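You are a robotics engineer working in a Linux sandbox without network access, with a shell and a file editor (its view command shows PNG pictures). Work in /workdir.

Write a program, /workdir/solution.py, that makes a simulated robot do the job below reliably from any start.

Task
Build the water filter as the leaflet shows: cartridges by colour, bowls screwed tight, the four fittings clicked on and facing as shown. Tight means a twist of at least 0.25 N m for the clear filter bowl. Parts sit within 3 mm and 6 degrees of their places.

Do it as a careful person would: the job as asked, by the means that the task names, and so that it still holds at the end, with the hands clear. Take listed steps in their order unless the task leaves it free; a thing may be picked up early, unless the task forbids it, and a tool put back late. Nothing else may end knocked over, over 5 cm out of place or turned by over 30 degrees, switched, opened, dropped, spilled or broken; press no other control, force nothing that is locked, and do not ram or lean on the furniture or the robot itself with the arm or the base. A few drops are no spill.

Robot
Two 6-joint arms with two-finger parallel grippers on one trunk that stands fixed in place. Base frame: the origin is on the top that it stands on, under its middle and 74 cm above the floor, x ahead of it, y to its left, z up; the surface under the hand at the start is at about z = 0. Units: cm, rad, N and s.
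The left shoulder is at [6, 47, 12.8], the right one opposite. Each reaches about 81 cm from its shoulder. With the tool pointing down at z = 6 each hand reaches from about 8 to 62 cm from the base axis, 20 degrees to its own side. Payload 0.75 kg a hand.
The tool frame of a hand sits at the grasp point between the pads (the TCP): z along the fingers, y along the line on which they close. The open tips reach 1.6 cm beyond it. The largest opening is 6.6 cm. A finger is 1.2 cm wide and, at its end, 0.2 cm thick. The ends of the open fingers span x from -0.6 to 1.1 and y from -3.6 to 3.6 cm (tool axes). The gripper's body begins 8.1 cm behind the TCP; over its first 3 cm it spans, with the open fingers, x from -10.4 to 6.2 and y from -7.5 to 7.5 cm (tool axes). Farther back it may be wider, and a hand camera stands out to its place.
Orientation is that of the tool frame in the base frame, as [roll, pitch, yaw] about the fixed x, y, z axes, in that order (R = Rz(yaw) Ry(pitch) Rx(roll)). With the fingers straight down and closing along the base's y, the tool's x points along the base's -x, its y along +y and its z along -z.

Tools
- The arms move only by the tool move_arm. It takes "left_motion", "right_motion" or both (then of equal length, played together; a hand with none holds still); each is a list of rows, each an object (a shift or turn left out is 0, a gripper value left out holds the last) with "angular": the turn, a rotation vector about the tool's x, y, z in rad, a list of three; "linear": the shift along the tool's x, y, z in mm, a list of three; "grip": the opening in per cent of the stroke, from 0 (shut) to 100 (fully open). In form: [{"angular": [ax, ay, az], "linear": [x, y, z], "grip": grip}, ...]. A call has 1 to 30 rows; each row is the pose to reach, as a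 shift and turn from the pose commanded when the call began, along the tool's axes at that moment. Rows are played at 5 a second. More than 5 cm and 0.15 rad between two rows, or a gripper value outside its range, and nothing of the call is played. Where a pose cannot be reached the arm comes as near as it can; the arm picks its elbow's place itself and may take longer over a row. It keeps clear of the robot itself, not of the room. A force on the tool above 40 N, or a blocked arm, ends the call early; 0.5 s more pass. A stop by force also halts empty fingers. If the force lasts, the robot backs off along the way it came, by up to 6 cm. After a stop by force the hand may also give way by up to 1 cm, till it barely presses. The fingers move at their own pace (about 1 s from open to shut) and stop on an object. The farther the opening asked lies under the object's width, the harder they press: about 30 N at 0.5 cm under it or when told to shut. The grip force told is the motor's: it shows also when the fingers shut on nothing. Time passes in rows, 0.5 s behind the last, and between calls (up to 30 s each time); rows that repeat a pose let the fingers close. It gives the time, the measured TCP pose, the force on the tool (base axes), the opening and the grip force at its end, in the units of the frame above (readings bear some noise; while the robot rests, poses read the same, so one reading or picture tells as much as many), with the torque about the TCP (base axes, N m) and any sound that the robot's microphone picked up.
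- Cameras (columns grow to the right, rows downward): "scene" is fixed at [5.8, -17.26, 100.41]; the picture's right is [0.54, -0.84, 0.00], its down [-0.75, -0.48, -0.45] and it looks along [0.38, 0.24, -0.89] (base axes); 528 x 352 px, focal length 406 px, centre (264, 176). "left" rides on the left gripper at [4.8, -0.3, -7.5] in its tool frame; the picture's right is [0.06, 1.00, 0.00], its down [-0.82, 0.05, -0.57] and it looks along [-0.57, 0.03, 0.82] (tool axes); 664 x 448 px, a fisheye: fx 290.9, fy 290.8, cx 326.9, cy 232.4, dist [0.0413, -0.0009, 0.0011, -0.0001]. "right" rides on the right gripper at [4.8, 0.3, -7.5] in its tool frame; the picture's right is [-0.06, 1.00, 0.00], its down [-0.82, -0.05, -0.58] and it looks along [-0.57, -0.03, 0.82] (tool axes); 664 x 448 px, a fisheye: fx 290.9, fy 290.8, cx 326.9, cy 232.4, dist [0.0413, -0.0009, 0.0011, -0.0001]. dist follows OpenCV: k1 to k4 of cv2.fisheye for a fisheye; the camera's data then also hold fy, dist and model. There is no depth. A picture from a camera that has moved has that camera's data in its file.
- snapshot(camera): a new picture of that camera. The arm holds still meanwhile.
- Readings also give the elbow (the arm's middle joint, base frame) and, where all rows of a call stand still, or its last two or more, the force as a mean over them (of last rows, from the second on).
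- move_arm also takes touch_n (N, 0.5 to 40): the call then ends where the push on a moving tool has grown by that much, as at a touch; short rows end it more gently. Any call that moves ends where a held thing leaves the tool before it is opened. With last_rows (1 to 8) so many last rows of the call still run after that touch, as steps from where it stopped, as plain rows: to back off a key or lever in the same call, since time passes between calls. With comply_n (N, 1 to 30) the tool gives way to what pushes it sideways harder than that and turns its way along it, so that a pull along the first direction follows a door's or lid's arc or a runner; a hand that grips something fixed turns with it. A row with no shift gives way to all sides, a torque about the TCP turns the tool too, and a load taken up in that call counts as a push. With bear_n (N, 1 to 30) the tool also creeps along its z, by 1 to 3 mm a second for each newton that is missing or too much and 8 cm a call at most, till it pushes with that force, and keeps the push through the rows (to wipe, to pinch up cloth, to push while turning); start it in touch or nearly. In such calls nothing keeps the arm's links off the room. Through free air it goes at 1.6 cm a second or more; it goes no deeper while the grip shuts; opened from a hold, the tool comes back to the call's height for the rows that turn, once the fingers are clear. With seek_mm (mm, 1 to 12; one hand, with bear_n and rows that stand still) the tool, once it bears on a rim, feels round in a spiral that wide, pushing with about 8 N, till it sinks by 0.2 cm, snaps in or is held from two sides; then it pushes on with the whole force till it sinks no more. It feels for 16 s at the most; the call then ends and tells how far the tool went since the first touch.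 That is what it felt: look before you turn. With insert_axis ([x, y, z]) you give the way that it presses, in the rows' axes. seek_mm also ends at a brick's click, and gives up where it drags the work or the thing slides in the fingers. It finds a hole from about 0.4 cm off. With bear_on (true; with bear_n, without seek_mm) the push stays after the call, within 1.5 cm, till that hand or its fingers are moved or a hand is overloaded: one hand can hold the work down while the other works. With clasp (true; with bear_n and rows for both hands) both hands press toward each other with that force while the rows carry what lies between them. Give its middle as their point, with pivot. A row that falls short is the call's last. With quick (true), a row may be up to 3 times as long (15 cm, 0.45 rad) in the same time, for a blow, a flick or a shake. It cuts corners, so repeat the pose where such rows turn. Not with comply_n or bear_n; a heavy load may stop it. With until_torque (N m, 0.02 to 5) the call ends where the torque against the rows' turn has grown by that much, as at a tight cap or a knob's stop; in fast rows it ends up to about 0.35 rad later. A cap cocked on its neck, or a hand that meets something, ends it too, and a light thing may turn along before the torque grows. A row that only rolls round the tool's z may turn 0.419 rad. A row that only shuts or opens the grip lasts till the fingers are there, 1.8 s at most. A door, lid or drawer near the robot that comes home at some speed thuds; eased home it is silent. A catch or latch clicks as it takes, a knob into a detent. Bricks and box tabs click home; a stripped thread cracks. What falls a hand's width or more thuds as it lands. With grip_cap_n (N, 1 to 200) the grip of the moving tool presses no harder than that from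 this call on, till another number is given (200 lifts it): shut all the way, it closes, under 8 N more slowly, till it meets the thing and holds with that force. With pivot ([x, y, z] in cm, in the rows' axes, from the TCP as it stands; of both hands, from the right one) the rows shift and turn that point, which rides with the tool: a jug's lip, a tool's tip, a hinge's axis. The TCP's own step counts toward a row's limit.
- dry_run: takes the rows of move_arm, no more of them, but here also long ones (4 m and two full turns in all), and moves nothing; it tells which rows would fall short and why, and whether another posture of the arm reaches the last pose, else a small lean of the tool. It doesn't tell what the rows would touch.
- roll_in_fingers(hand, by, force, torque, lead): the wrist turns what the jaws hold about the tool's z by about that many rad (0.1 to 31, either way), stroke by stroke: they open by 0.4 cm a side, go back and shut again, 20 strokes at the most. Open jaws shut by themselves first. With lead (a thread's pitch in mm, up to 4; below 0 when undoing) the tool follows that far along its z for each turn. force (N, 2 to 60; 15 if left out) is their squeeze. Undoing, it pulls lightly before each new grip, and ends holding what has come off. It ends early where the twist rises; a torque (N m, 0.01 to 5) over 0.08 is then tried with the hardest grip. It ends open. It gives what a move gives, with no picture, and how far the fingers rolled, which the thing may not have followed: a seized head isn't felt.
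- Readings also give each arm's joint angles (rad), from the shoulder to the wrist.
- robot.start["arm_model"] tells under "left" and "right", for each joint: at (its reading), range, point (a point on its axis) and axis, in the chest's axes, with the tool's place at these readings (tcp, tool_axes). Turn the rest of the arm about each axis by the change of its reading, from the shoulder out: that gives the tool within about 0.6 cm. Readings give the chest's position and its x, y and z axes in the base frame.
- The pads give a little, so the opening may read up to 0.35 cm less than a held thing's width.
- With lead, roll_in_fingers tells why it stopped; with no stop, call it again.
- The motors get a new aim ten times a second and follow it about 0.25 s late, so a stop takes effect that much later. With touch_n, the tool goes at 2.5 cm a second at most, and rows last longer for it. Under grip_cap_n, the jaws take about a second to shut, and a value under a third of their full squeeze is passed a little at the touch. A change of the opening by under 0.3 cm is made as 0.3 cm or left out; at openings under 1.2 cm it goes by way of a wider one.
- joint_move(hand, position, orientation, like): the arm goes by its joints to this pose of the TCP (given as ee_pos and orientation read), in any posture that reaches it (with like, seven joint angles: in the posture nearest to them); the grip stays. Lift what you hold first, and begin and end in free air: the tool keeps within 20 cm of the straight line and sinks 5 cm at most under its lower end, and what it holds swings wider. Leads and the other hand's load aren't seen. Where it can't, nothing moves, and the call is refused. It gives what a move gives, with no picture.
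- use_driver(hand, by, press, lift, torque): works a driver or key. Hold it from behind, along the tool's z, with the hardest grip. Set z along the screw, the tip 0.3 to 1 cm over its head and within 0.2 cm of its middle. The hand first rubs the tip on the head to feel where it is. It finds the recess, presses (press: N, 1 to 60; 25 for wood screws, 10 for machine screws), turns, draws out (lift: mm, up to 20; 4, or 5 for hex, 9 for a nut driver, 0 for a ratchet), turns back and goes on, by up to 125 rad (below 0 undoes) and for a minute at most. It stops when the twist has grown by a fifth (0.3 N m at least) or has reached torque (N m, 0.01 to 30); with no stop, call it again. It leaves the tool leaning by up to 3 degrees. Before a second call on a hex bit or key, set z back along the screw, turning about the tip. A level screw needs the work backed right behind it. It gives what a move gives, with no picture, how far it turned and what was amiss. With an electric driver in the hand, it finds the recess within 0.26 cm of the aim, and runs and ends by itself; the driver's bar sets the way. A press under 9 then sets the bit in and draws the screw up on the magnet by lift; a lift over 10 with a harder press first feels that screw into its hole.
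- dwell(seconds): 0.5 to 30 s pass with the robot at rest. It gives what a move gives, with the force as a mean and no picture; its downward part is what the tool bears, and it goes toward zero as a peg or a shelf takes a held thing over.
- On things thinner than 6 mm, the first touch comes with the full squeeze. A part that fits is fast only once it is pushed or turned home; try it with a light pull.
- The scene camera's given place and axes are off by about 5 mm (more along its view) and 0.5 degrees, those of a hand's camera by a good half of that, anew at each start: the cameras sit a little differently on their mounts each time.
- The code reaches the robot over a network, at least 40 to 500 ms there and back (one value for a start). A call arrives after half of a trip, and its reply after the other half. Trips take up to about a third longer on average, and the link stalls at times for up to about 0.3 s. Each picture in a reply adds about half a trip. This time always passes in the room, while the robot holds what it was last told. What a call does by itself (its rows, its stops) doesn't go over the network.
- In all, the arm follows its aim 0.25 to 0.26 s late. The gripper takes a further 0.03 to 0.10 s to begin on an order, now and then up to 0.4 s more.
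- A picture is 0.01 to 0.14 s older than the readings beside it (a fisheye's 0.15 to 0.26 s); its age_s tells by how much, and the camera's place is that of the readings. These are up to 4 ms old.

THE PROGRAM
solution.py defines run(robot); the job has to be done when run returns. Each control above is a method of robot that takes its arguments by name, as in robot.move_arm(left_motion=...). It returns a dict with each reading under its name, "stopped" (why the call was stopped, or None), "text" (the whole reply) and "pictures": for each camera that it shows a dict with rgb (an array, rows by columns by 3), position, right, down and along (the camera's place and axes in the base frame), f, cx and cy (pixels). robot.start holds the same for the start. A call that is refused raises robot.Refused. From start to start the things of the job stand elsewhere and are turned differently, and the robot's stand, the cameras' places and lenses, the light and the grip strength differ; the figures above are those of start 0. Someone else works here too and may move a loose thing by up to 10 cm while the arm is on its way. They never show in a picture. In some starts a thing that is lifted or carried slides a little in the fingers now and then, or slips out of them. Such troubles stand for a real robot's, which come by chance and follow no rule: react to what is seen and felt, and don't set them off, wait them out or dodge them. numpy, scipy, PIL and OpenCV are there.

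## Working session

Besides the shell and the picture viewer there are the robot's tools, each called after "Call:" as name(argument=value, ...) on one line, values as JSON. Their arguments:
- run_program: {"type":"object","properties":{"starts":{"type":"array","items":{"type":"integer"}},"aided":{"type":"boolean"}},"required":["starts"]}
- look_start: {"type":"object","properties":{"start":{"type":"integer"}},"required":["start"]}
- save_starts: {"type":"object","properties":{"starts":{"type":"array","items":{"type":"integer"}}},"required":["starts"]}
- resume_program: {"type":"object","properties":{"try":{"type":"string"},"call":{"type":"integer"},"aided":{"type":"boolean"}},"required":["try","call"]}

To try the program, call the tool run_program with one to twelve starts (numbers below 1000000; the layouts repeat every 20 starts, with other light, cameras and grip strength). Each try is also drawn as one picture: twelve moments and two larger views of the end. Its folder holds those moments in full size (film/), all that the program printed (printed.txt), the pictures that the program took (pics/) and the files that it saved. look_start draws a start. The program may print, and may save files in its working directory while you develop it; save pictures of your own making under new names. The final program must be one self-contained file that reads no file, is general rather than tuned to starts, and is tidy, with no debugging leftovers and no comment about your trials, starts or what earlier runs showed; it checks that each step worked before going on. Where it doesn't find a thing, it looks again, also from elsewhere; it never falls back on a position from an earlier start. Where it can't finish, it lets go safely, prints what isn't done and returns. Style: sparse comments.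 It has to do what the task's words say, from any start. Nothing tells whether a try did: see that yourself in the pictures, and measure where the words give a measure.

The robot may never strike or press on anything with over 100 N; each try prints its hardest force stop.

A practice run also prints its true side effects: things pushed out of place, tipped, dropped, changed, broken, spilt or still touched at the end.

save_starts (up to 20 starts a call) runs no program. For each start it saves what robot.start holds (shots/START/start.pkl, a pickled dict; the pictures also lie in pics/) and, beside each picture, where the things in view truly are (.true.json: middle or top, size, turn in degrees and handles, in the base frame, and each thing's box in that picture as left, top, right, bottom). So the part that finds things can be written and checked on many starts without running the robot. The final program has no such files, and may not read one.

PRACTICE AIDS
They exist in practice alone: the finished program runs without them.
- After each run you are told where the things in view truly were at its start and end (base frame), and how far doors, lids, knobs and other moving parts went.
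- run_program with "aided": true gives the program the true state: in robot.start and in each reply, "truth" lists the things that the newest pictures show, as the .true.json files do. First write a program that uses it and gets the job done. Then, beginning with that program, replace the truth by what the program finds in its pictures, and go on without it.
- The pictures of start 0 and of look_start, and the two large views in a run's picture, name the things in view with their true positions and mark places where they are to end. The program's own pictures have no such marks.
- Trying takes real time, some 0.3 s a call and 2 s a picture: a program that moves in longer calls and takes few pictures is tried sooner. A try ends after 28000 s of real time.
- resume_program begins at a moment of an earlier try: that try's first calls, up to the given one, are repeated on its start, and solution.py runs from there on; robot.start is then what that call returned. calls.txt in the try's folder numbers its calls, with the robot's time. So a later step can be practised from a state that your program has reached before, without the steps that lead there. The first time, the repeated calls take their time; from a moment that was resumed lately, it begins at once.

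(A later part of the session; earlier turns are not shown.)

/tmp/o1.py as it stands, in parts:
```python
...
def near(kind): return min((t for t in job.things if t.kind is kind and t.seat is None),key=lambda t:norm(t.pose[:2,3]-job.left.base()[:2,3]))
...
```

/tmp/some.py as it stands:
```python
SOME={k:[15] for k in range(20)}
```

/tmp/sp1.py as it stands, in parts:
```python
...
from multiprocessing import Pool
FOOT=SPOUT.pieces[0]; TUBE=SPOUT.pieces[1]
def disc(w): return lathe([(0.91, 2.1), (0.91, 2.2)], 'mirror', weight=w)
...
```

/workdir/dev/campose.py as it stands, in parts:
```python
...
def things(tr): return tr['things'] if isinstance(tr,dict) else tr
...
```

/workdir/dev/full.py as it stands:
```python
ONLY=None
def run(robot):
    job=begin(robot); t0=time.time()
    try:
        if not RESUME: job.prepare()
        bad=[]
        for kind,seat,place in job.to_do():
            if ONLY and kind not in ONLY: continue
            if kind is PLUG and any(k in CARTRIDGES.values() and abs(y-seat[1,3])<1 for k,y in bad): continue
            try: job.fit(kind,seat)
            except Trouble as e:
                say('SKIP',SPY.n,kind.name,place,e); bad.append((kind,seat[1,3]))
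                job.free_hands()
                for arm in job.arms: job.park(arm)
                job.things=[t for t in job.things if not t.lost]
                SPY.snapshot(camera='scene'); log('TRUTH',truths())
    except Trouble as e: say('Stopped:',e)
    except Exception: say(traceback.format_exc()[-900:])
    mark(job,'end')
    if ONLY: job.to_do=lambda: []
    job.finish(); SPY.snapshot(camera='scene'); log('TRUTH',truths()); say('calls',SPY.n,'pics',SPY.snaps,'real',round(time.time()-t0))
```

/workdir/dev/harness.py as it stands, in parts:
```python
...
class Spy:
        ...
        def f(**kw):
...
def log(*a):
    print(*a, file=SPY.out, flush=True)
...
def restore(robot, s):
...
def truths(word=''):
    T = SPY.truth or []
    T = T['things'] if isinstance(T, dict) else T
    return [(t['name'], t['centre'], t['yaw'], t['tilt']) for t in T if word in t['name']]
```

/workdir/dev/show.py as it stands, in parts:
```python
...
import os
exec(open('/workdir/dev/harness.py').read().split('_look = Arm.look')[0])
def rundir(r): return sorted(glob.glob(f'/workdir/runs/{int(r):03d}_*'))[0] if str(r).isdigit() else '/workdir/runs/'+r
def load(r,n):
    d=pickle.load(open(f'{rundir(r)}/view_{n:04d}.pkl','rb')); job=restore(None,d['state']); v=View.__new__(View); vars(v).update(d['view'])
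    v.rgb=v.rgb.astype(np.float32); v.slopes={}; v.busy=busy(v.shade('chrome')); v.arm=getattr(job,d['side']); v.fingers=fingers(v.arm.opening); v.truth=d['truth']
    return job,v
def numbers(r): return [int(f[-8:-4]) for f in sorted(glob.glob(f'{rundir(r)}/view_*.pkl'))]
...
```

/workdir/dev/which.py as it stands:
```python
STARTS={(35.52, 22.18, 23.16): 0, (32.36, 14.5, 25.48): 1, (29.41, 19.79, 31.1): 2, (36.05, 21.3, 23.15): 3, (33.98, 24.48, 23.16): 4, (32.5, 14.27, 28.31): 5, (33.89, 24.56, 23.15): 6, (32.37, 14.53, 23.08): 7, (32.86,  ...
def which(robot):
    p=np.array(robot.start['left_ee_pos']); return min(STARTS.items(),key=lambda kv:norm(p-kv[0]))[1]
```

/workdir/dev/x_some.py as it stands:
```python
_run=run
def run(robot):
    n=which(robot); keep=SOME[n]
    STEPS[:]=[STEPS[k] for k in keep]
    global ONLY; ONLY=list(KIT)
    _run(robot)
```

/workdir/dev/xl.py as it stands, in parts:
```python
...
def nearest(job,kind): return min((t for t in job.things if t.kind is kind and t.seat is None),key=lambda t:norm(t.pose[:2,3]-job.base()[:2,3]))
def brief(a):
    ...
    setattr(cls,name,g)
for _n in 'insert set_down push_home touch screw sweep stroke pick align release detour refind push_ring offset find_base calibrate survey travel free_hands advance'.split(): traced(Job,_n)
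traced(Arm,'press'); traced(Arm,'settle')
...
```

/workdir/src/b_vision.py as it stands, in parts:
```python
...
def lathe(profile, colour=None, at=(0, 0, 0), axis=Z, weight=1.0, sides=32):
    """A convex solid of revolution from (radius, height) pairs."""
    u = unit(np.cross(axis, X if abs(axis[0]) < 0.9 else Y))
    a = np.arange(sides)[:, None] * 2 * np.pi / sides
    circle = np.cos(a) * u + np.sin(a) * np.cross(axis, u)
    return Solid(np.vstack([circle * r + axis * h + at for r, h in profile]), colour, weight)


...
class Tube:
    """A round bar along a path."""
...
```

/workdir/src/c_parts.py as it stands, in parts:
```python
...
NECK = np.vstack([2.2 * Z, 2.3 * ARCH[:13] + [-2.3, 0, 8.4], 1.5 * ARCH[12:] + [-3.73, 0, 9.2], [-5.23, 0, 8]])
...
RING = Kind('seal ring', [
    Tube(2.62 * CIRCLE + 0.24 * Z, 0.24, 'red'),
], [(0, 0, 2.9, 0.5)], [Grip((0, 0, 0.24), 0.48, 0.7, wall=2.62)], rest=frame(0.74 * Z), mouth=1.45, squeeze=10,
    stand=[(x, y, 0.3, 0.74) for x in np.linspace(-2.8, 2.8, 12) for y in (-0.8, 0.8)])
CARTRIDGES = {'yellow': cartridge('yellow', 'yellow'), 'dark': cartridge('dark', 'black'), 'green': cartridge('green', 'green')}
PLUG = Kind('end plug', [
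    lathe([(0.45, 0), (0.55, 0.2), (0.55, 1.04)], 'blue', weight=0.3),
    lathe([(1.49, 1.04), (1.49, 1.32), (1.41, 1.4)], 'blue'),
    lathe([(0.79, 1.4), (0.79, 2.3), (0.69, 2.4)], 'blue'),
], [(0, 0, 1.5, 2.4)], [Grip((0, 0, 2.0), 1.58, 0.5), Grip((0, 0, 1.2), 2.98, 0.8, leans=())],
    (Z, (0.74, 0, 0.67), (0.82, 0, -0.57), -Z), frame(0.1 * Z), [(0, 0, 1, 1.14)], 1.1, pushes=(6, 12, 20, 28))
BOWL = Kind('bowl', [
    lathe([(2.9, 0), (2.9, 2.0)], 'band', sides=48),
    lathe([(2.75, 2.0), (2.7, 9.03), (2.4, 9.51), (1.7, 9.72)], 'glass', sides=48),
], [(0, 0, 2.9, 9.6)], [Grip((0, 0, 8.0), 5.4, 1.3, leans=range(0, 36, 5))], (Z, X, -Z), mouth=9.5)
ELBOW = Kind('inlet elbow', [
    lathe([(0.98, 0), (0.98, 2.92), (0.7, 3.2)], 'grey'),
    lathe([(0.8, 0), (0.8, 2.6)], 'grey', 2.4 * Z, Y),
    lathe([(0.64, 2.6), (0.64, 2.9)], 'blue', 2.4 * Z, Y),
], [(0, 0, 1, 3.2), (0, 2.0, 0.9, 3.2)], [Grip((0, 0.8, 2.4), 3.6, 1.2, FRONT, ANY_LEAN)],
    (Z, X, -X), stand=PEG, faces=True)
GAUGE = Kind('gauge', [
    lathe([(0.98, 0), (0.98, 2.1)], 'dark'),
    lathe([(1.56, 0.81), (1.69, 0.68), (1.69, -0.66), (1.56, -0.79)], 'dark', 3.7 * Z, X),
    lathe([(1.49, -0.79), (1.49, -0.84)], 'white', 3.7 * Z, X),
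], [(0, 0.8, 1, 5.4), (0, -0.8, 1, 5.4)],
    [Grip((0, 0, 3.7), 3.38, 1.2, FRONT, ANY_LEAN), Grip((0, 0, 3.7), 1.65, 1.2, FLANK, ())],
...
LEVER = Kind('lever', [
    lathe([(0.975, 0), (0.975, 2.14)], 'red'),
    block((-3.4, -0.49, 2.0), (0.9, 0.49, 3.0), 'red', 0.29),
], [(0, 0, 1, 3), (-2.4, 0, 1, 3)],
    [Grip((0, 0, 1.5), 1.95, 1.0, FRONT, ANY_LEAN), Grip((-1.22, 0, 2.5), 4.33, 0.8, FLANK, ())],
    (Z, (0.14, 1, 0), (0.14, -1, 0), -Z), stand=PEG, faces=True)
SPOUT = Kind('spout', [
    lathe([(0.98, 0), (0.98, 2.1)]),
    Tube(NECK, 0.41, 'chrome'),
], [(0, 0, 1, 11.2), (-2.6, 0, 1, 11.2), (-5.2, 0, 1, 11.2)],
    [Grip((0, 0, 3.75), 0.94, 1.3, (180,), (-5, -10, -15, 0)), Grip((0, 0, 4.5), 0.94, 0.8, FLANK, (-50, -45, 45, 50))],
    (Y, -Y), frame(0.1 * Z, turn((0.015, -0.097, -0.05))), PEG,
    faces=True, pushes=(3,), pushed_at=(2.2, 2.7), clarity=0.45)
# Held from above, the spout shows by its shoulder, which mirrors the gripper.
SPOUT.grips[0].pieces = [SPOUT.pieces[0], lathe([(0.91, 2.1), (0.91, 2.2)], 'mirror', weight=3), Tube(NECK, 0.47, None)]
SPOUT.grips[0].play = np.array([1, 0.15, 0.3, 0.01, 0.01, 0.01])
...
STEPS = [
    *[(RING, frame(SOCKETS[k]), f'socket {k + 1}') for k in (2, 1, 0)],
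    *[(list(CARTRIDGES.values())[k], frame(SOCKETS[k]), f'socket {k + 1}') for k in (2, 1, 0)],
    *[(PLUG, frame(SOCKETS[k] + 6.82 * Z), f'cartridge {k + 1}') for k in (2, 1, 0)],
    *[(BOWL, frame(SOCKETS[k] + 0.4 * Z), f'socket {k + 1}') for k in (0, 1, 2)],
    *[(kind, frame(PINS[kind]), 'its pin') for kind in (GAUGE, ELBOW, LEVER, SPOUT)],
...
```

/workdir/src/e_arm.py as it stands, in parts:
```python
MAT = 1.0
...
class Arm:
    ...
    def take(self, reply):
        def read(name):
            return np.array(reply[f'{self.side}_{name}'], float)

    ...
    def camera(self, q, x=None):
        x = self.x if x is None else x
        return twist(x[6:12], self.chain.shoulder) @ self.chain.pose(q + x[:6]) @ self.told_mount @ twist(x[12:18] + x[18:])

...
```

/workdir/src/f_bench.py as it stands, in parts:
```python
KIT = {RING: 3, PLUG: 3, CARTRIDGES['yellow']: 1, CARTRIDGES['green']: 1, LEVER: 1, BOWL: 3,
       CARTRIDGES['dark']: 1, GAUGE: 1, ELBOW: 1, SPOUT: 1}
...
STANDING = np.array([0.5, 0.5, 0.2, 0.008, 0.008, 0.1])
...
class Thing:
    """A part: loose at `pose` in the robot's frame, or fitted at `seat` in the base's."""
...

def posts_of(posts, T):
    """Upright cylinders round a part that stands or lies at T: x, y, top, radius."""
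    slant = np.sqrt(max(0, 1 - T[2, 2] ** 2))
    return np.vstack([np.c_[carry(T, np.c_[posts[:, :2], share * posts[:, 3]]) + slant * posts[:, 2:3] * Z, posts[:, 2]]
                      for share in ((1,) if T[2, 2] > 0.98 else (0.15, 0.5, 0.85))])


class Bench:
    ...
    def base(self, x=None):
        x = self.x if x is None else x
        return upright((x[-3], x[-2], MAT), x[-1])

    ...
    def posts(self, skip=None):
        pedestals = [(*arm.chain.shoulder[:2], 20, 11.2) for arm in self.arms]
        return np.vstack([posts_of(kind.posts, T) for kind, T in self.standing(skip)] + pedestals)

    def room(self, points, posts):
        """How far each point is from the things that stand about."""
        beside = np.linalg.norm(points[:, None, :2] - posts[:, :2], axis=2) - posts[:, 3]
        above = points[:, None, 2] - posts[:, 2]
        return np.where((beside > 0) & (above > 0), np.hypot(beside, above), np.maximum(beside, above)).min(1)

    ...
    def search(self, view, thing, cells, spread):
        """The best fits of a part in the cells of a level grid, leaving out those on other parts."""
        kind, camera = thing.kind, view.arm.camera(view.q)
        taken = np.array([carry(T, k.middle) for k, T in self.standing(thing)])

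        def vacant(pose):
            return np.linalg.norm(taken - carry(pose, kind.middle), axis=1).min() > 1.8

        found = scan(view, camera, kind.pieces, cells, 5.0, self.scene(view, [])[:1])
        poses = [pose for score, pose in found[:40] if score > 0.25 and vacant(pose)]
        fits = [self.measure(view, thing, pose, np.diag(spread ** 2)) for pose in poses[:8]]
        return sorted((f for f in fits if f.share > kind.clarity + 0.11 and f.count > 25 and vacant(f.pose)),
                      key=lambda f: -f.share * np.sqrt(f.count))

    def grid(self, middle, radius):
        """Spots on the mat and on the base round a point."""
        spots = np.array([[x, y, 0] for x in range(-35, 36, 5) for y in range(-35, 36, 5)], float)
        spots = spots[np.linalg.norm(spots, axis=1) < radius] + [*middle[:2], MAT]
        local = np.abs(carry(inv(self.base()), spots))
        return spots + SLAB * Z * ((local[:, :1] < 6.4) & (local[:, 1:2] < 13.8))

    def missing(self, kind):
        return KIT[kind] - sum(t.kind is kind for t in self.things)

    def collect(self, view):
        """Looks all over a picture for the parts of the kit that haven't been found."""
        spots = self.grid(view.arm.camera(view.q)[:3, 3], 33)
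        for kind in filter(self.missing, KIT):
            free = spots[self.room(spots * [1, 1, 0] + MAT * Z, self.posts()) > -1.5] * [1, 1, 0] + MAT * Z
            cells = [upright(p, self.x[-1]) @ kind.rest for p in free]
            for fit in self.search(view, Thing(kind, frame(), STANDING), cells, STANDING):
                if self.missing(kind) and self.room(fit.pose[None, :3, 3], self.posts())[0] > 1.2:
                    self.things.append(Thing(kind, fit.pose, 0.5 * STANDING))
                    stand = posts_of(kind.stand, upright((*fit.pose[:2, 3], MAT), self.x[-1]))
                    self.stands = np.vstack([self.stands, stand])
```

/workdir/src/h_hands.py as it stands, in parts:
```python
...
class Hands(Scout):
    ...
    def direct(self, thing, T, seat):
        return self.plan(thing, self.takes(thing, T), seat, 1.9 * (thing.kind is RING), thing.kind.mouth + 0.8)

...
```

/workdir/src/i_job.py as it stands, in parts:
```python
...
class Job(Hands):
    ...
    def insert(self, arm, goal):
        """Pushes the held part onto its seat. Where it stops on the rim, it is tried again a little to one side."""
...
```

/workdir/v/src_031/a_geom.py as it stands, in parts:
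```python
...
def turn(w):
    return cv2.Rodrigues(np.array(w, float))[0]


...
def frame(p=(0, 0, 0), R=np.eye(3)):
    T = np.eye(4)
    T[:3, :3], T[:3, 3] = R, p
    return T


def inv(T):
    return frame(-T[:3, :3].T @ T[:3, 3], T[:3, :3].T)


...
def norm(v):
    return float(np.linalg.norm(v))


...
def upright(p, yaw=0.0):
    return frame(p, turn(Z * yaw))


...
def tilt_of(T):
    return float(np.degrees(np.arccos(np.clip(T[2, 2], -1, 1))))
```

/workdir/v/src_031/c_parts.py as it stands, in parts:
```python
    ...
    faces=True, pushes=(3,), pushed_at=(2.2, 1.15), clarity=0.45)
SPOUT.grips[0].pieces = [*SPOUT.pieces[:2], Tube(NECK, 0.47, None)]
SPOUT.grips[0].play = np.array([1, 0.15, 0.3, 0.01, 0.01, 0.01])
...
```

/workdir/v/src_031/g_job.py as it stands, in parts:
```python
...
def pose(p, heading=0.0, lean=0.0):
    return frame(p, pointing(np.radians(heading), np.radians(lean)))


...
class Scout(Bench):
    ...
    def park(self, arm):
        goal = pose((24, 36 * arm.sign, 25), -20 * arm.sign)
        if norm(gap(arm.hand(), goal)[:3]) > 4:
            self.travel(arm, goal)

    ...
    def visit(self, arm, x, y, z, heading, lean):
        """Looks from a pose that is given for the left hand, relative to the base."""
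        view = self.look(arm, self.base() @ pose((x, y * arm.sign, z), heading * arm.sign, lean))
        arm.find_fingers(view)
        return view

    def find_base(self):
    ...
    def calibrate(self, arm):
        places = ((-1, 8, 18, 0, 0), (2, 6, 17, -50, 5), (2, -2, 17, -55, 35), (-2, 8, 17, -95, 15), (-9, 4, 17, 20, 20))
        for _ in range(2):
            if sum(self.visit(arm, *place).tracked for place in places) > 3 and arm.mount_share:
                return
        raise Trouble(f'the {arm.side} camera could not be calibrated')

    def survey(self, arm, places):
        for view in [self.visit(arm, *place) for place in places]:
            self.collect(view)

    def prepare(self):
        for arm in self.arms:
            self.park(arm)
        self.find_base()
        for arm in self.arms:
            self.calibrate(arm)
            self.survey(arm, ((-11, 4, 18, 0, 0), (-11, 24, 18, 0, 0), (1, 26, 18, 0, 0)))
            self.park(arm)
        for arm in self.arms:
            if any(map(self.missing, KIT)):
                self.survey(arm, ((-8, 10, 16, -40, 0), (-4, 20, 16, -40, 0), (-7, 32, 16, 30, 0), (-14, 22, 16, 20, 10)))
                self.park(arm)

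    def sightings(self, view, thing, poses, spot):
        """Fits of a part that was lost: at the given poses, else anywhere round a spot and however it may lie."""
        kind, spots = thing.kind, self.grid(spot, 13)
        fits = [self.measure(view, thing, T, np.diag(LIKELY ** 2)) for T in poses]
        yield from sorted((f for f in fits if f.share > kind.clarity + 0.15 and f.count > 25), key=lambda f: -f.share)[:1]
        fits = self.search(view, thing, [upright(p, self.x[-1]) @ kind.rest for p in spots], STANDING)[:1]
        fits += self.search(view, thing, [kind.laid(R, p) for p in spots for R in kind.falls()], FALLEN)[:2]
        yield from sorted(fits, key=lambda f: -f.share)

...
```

View /workdir/v/a.png

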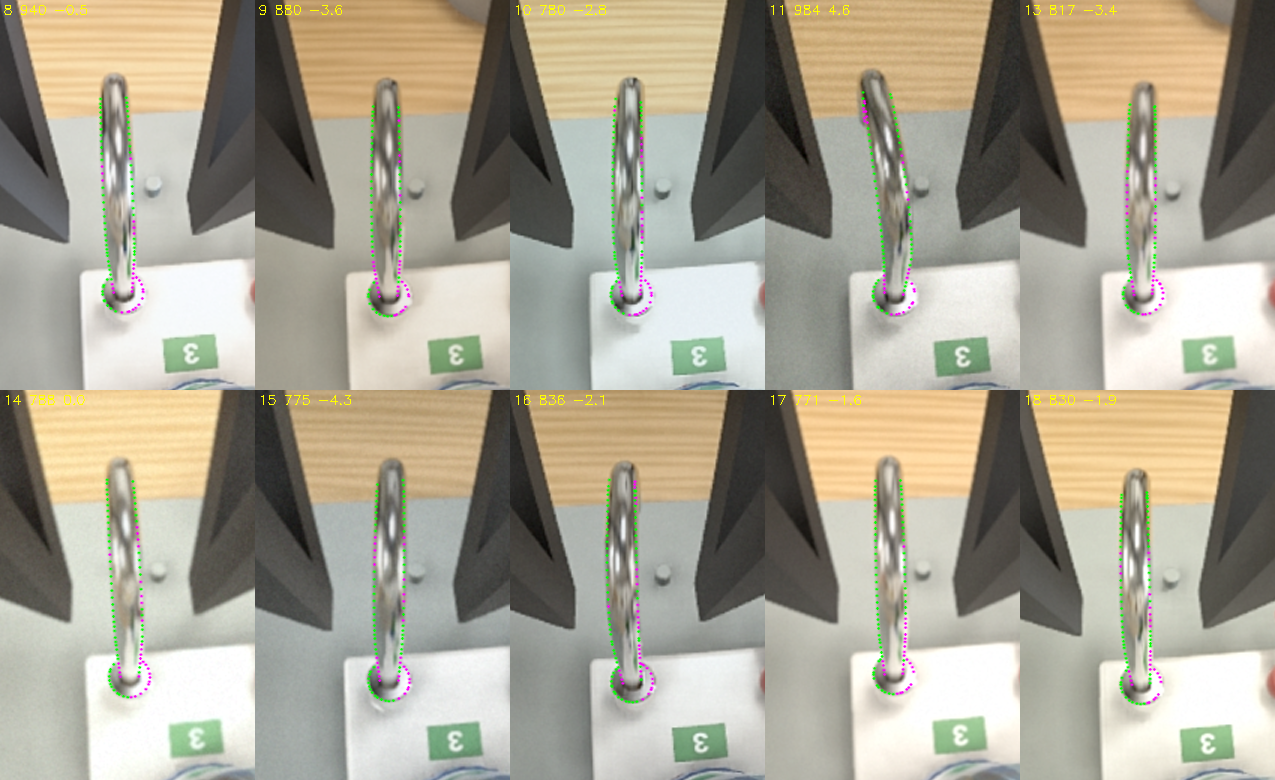

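```bash
cd /workdir; python3 - <<'E'
p='src/c_parts.py'; s=open(p).read()
s=s.replace("""    lathe([(0.98, 0), (0.98, 2.1)]),
    Tube(NECK, 0.41, 'chrome'),""","""    lathe([(0.98, 0), (0.98, 2.1)]),
    lathe([(0.91, 2.1), (0.91, 2.2)], 'mirror', weight=3),  # its shoulder mirrors the gripper
    Tube(NECK, 0.41, 'chrome'),""")
s=s.replace("""# Held from above, the spout shows by its shoulder, which mirrors the gripper.
SPOUT.grips[0].pieces = [SPOUT.pieces[0], lathe([(0.91, 2.1), (0.91, 2.2)], 'mirror', weight=3), Tube(NECK, 0.47, None)]""","""SPOUT.grips[0].pieces = [*SPOUT.pieces[:2], Tube(NECK, 0.47, None)]""")
s=s.replace("(180,), (-5, -10, -15, 0))","(180,), (-5, -10, -15))")
s=s.replace("turn((0.015, -0.097, -0.05))","turn((0.005, -0.097, -0.015))")
open(p,'w').write(s)
p='dev/harness.py'; s=open(p).read()
s=s.replace("t['yaw'], t['tilt'])","t.get('yaw'), t.get('tilt'))")
open(p,'w').write(s)
E
sed -i 's/FOOT=SPOUT.pieces\[0\]; TUBE=SPOUT.pieces\[1\]/FOOT=SPOUT.pieces[0]; TUBE=SPOUT.pieces[-1]/; s/for name in (.tube.,.both1.,.both3.)/for name in ("both3",)/' /tmp/sp1.py; python3 /tmp/sp1.py | grep both3
cat > /tmp/p.py <<'E'
import sys; sys.path.insert(0,'/workdir/dev')
from show import *
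exec(open('/workdir/dev/xl.py').read().split('def traced')[0])
for s in range(12):
    r=f'033_start{s}'; job=restore(None,pickle.load(open(sorted(glob.glob(rundir(r)+'/ck_0*.pkl'))[0],'rb'))); t=next(t for t in job.things if t.kind is SPOUT)
    out=[brief(inv(job.base())@t.pose)]; t.pose=job.base()@frame((-8.98,-21.6,0))@SPOUT.rest
    for k in range(3):
        job.things.remove(nearest(job,BOWL)); take=job.direct(t,t.pose,STEPS[15][1]); out.append(take and f'{take.cost:.1f} l{180-tilt_of(take.on):.0f}')
    print(s,out)
E
python3 /tmp/p.py
```

```text
 both3: [-0.07 0.06] 0.63/83 h-3 [-0.47 0.08] 0.75/66 h1 - || [-0.02 -0.03 -0.1 ] 0.66 h-3 [ 0.02 -0. 0.09] 0.72 h-2
 both3: [0.11 0.15] 0.64/87 h-2 [0.12 0.08] 0.82/74 h0 - || [-0.38 -0.21 -0.05] 0.57 h-6 [ 0.01 -0.01 0.09] 0.64 h-5
 both3: [ 0.04 -0.14] 0.66/86 h-3 [-0.38 0. ] 0.58/52 h1 - || [-0.35 -0.32 -0.19] 0.59 h-6 [-0.07 -0.03 -0.37] 0.52 h-5
 both3: [-0.07 0.03] 0.59/79 h-2 [-0.05 0.02] 0.76/65 h2 - || [-0.06 -0.05 -0.21] 0.66 h-3 [-0. -0. -0.01] 0.63 h-3
 both3: [ 0.04 -0.05] 0.63/85 h-2 [ 0.05 -0.04] 0.81/70 h0 - || [-0.38 -0.28 -0.16] 0.62 h-6 [0.01 0. 0.05] 0.59 h-6
 both3: [0.03 0.03] 0.57/76 h-2 [-0.02 -0.03] 0.75/65 h-0 - || [-0.34 -0.29 -0.15] 0.60 h-6 [0. 0. 0.] 0.57 h-6
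 both3: [0.2 0.02] 0.66/87 h-2 [ 0.13 -0.01] 0.73/65 h0 [ 7.26 -34.87] 0.64/32 h-1 || [-0.4 -0.17 -0.06] 0.61 h-4 [-0.01 0. -0.07] 0.63 h-4
 both3: - [ 0.09 -0. ] 0.76/67 h1 - || [-0.07 -0.03 -0.07] 0.65 h-2 [ 0.02 -0.01 0.12] 0.75 h-2
 both3: [ 0.13 -0.12] 0.62/82 h-2 [-0.46 -0.04] 0.75/66 h0 - || [-0.04 -0.06 -0.11] 0.68 h-3 [0.02 0. 0.11] 0.68 h-3
 both3: - [0.26 0.02] 0.70/64 h1 - || [-0.03 -0.04 -0.1 ] 0.57 h-3 [ 0.01 -0.01 0.05] 0.69 h-3
 both3: [-6. 44.28] 0.57/27 h0 [-0.39 0.09] 0.69/64 h1 - || [-5.4 44.45 0.02] 0.50 h0 [-5.4 44.45 0.02] 0.00 h0
 both3: [0.21 0.09] 0.66/88 h-2 [0.11 0.06] 0.77/67 h2 - || [-0.41 -0.14 -0.11] 0.60 h-3 [ 0. -0. 0.02] 0.73 h-3
 both3: [-0.01 0.02] 0.69/85 h-3 [-0.03 -0.02] 0.85/71 h0 - || [-0.06 -0.04 -0.1 ] 0.60 h-0 [ 0.04 -0.01 0.13] 0.74 h-0
 both3: [0.08 0.01] 0.69/93 h-2 [0.08 0.01] 0.80/69 h0 - || [ 0.03 0.01 -0.01] 0.62 h0 [ 0.04 -0.01 0.14] 0.75 h0
 both3: [-0. -0.05] 0.68/91 h-2 [-0.08 -0.02] 0.78/67 h2 - || [-0.03 0.01 -0.23] 0.66 h0 [ 0.02 -0. 0.1 ] 0.73 h0
0 ['[12.35 31.38  0.1 ]t6h17', '9.6 l5', '9.6 l5', '9.6 l5']
1 ['[ -9.63 -20.5    0.15]t6h-4', '9.5 l5', '9.5 l5', '9.5 l5']
2 ['[-10.66 -21.99   0.06]t6h-4', '9.6 l5', '9.6 l5', '9.6 l5']
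3 ['[11.94 28.71  0.11]t6h8', '9.6 l5', '9.6 l5', '9.6 l5']
4 ['[ -8.28 -20.28   0.05]t6h-2', '9.5 l5', '9.5 l5', '9.5 l5']
5 ['[12.8  27.98  0.11]t6h5', '9.6 l5', '9.6 l5', '9.6 l5']
6 ['[14.98 31.84  0.11]t6h14', '9.5 l5', '9.5 l5', '9.5 l5']
7 ['[13.51 27.88  0.12]t6h5', '9.5 l5', '9.5 l5', '9.5 l5']
8 ['[-10.35 -20.9    0.14]t6h-5', '9.6 l5', '9.6 l5', '9.6 l5']
9 ['[12.2  29.65  0.1 ]t6h10', '9.6 l5', '9.6 l5', '9.6 l5']
10 ['[16.03 29.08  0.1 ]t6h7', '9.5 l5', '9.5 l5', '9.5 l5']
11 ['[ -8.61 -20.28   0.17]t6h-4', '9.6 l5', '9.6 l5', '9.6 l5']
```

```bash
cd /workdir; python3 - <<'E'
p='src/f_bench.py'; s=open(p).read()
old=s[s.index("    def collect(self, view):"):]
new='''    def collect(self, views):
        """Looks all over some pictures for the parts of the kit that haven't been found; the clearest sightings count."""
        for kind in filter(self.missing, KIT):
            fits = []
            for view in views:
                spots = self.grid(view.arm.camera(view.q)[:3, 3], 33) * [1, 1, 0] + MAT * Z
                cells = [upright(p, self.x[-1]) @ kind.rest for p in spots[self.room(spots, self.posts()) > -1.5]]
                fits += self.search(view, Thing(kind, frame(), STANDING), cells, STANDING)
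            for fit in sorted(fits, key=merit, reverse=True):
                if self.missing(kind) and self.room(fit.pose[None, :3, 3], self.posts())[0] > 1.2:
                    self.things.append(Thing(kind, fit.pose, 0.5 * STANDING))
                    stand = posts_of(kind.stand, upright((*fit.pose[:2, 3], MAT), self.x[-1]))
                    self.stands = np.vstack([self.stands, stand])
'''
s=s.replace(old,new)
s=s.replace("""        return sorted((f for f in fits if f.share > kind.clarity + 0.11 and f.count > 25 and vacant(f.pose)),
                      key=lambda f: -f.share * np.sqrt(f.count))""","""        return sorted((f for f in fits if f.share > kind.clarity + 0.11 and f.count > 25 and vacant(f.pose)), key=merit, reverse=True)""")
s=s.replace('''def posts_of(posts, T):''','''def merit(fit):
    return fit.share ** 2 * np.sqrt(fit.count)


def posts_of(posts, T):''')
open(p,'w').write(s)
p='src/g_job.py'; s=open(p).read()
old=s[s.index("    def survey(self"):s.index("    def sightings(self")]
new='''    def prepare(self):
        for arm in self.arms:
            self.park(arm)
        self.find_base()
        for places in (((-11, 4, 18, 0, 0), (-11, 24, 18, 0, 0), (1, 26, 18, 0, 0)),
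                       ((-8, 10, 16, -40, 0), (-4, 20, 16, -40, 0), (-7, 32, 16, 30, 0), (-14, 22, 16, 20, 10))):
            views = []
            for arm in self.arms:
                if not self.things:
                    self.calibrate(arm)
                views += [self.visit(arm, *place) for place in places]
                self.park(arm)
            self.collect(views)
            if not any(map(self.missing, KIT)):
                return

'''
s=s.replace(old,new)
open(p,'w').write(s)
E
sed -i 's/ calibrate survey travel/ calibrate travel/' dev/xl.py
cat > /tmp/c.py <<'E'
import sys; sys.path.insert(0,'/workdir/dev')
from show import *
from multiprocessing import Pool
TRUE={RING:[(-13,y) for y in (18.5,26,33.5)],PLUG:[(-4.5,y) for y in (18.5,26,33.5)],BOWL:[(3,-20),(3,-30),(-6,-33.5)],ELBOW:[(-13,8)],GAUGE:[(-13,-1)],LEVER:[(-11.75,-9.5)],SPOUT:[(-8.98,-21.6)],
 CARTRIDGES['green']:[(3.5,18.5)],CARTRIDGES['yellow']:[(3.5,26)],CARTRIDGES['dark']:[(3.5,33.5)]}
def one(r):
    L=open(rundir(r)+'/log.txt').read().split('\n'); first=int(next(l for l in L if l.startswith('CHECKPOINT')).split()[2])
    N=[n for n in numbers(r) if n<=first]; V=[load(r,n)[1] for n in N]
    job=restore(None,pickle.load(open(sorted(glob.glob(rundir(r)+'/ck_0*.pkl'))[0],'rb'))); job.things=[]; job.stands=np.zeros((0,4))
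    views=[v for v in V if v.arm.side=='left'][-3:]+[v for v in V if v.arm.side=='right'][-3:]
    for v in views: v.arm=getattr(job,v.arm.side)
    t0=time.time(); job.collect(views)
    err=[(min(norm((inv(job.base())@t.pose)[:2,3]-p) for p in TRUE[t.kind]),t.kind.name) for t in job.things]
    return f'{r} n={len(job.things)} worst {[(round(e,2),k) for e,k in sorted(err)[-3:]]} {time.time()-t0:.0f}s'
if __name__=='__main__':
    for l in Pool(2).imap(one,sys.argv[1:]): print(l,flush=True)
E
python3 /tmp/c.py $(for s in 0 1 3 5 6 7 9 10; do echo 033_start$s; done) $(for s in 13 14 18 19; do echo 031_start$s; done)
for d in runs/031_* ; do grep -H -E "^!!.*(left the fingers|not where|not seen|missed)" $d/log.txt | sed 's/runs.//; s/.log.txt//' | cut -c1-120; done
```

```text
033_start0 n=16 worst [(0.08, 'black cartridge'), (0.1, 'lever'), (0.13, 'spout')] 38s
033_start1 n=16 worst [(0.06, 'spout'), (0.06, 'black cartridge'), (0.06, 'lever')] 38s
033_start3 n=16 worst [(0.08, 'lever'), (0.11, 'green cartridge'), (0.16, 'black cartridge')] 37s
033_start5 n=16 worst [(0.09, 'lever'), (0.1, 'green cartridge'), (0.11, 'black cartridge')] 37s
033_start6 n=16 worst [(0.1, 'green cartridge'), (0.11, 'end plug'), (0.15, 'black cartridge')] 41s
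033_start7 n=16 worst [(0.08, 'bowl'), (0.09, 'black cartridge'), (0.1, 'lever')] 40s
033_start9 n=16 worst [(0.08, 'black cartridge'), (0.09, 'inlet elbow'), (0.09, 'lever')] 40s
033_start10 n=16 worst [(0.12, 'yellow cartridge'), (0.12, 'black cartridge'), (0.16, 'green cartridge')] 38s
031_start13 n=16 worst [(0.08, 'end plug'), (0.09, 'black cartridge'), (0.1, 'green cartridge')] 42s
031_start14 n=16 worst [(0.08, 'lever'), (0.08, 'bowl'), (0.19, 'green cartridge')] 43s
031_start18 n=16 worst [(0.12, 'green cartridge'), (0.21, 'bowl'), (0.26, 'lever')] 39s
031_start19 n=16 worst [(0.1, 'green cartridge'), (0.13, 'yellow cartridge'), (0.16, 'black cartridge')] 40s
031_start10:!! 323 pick: Trouble the bowl is not where it was
031_start11:!! 346 travel: Trouble the bowl left the fingers
031_start11:!! 774 pick: Trouble the spout left the fingers
031_start11:!! 794 pick: Trouble the spout is not where it was
031_start11:!! 812 pick: Trouble the spout left the fingers
031_start11:!! 823 pick: Trouble the spout is not where it was
031_start11:!! 835 pick: Trouble the spout is not where it was
031_start11:!! 850 pick: Trouble the fingers missed the spout
031_start11:!! 858 pick: Trouble the spout is not where it was
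031_start11:!! 866 pick: Trouble the spout is not where it was
031_start12:!! 53 pick: Trouble the seal ring left the fingers
031_start19:!! 566 travel: Trouble the bowl left the fingers
031_start8:!! 190 travel: Trouble the seal ring left the fingers
031_start9:!! 112 pick: Trouble the fingers missed the seal ring
031_start9:!! 409 pick: Trouble the bowl is not where it was
```

```bash
cd /workdir
echo "SOME={k:[11,14,15] for k in range(20)}" > /tmp/some.py
python3 dev/build.py dev/harness.py dev/xl.py dev/full.py dev/which.py dev/x_some.py /tmp/some.py
```

```text
(no output)
```

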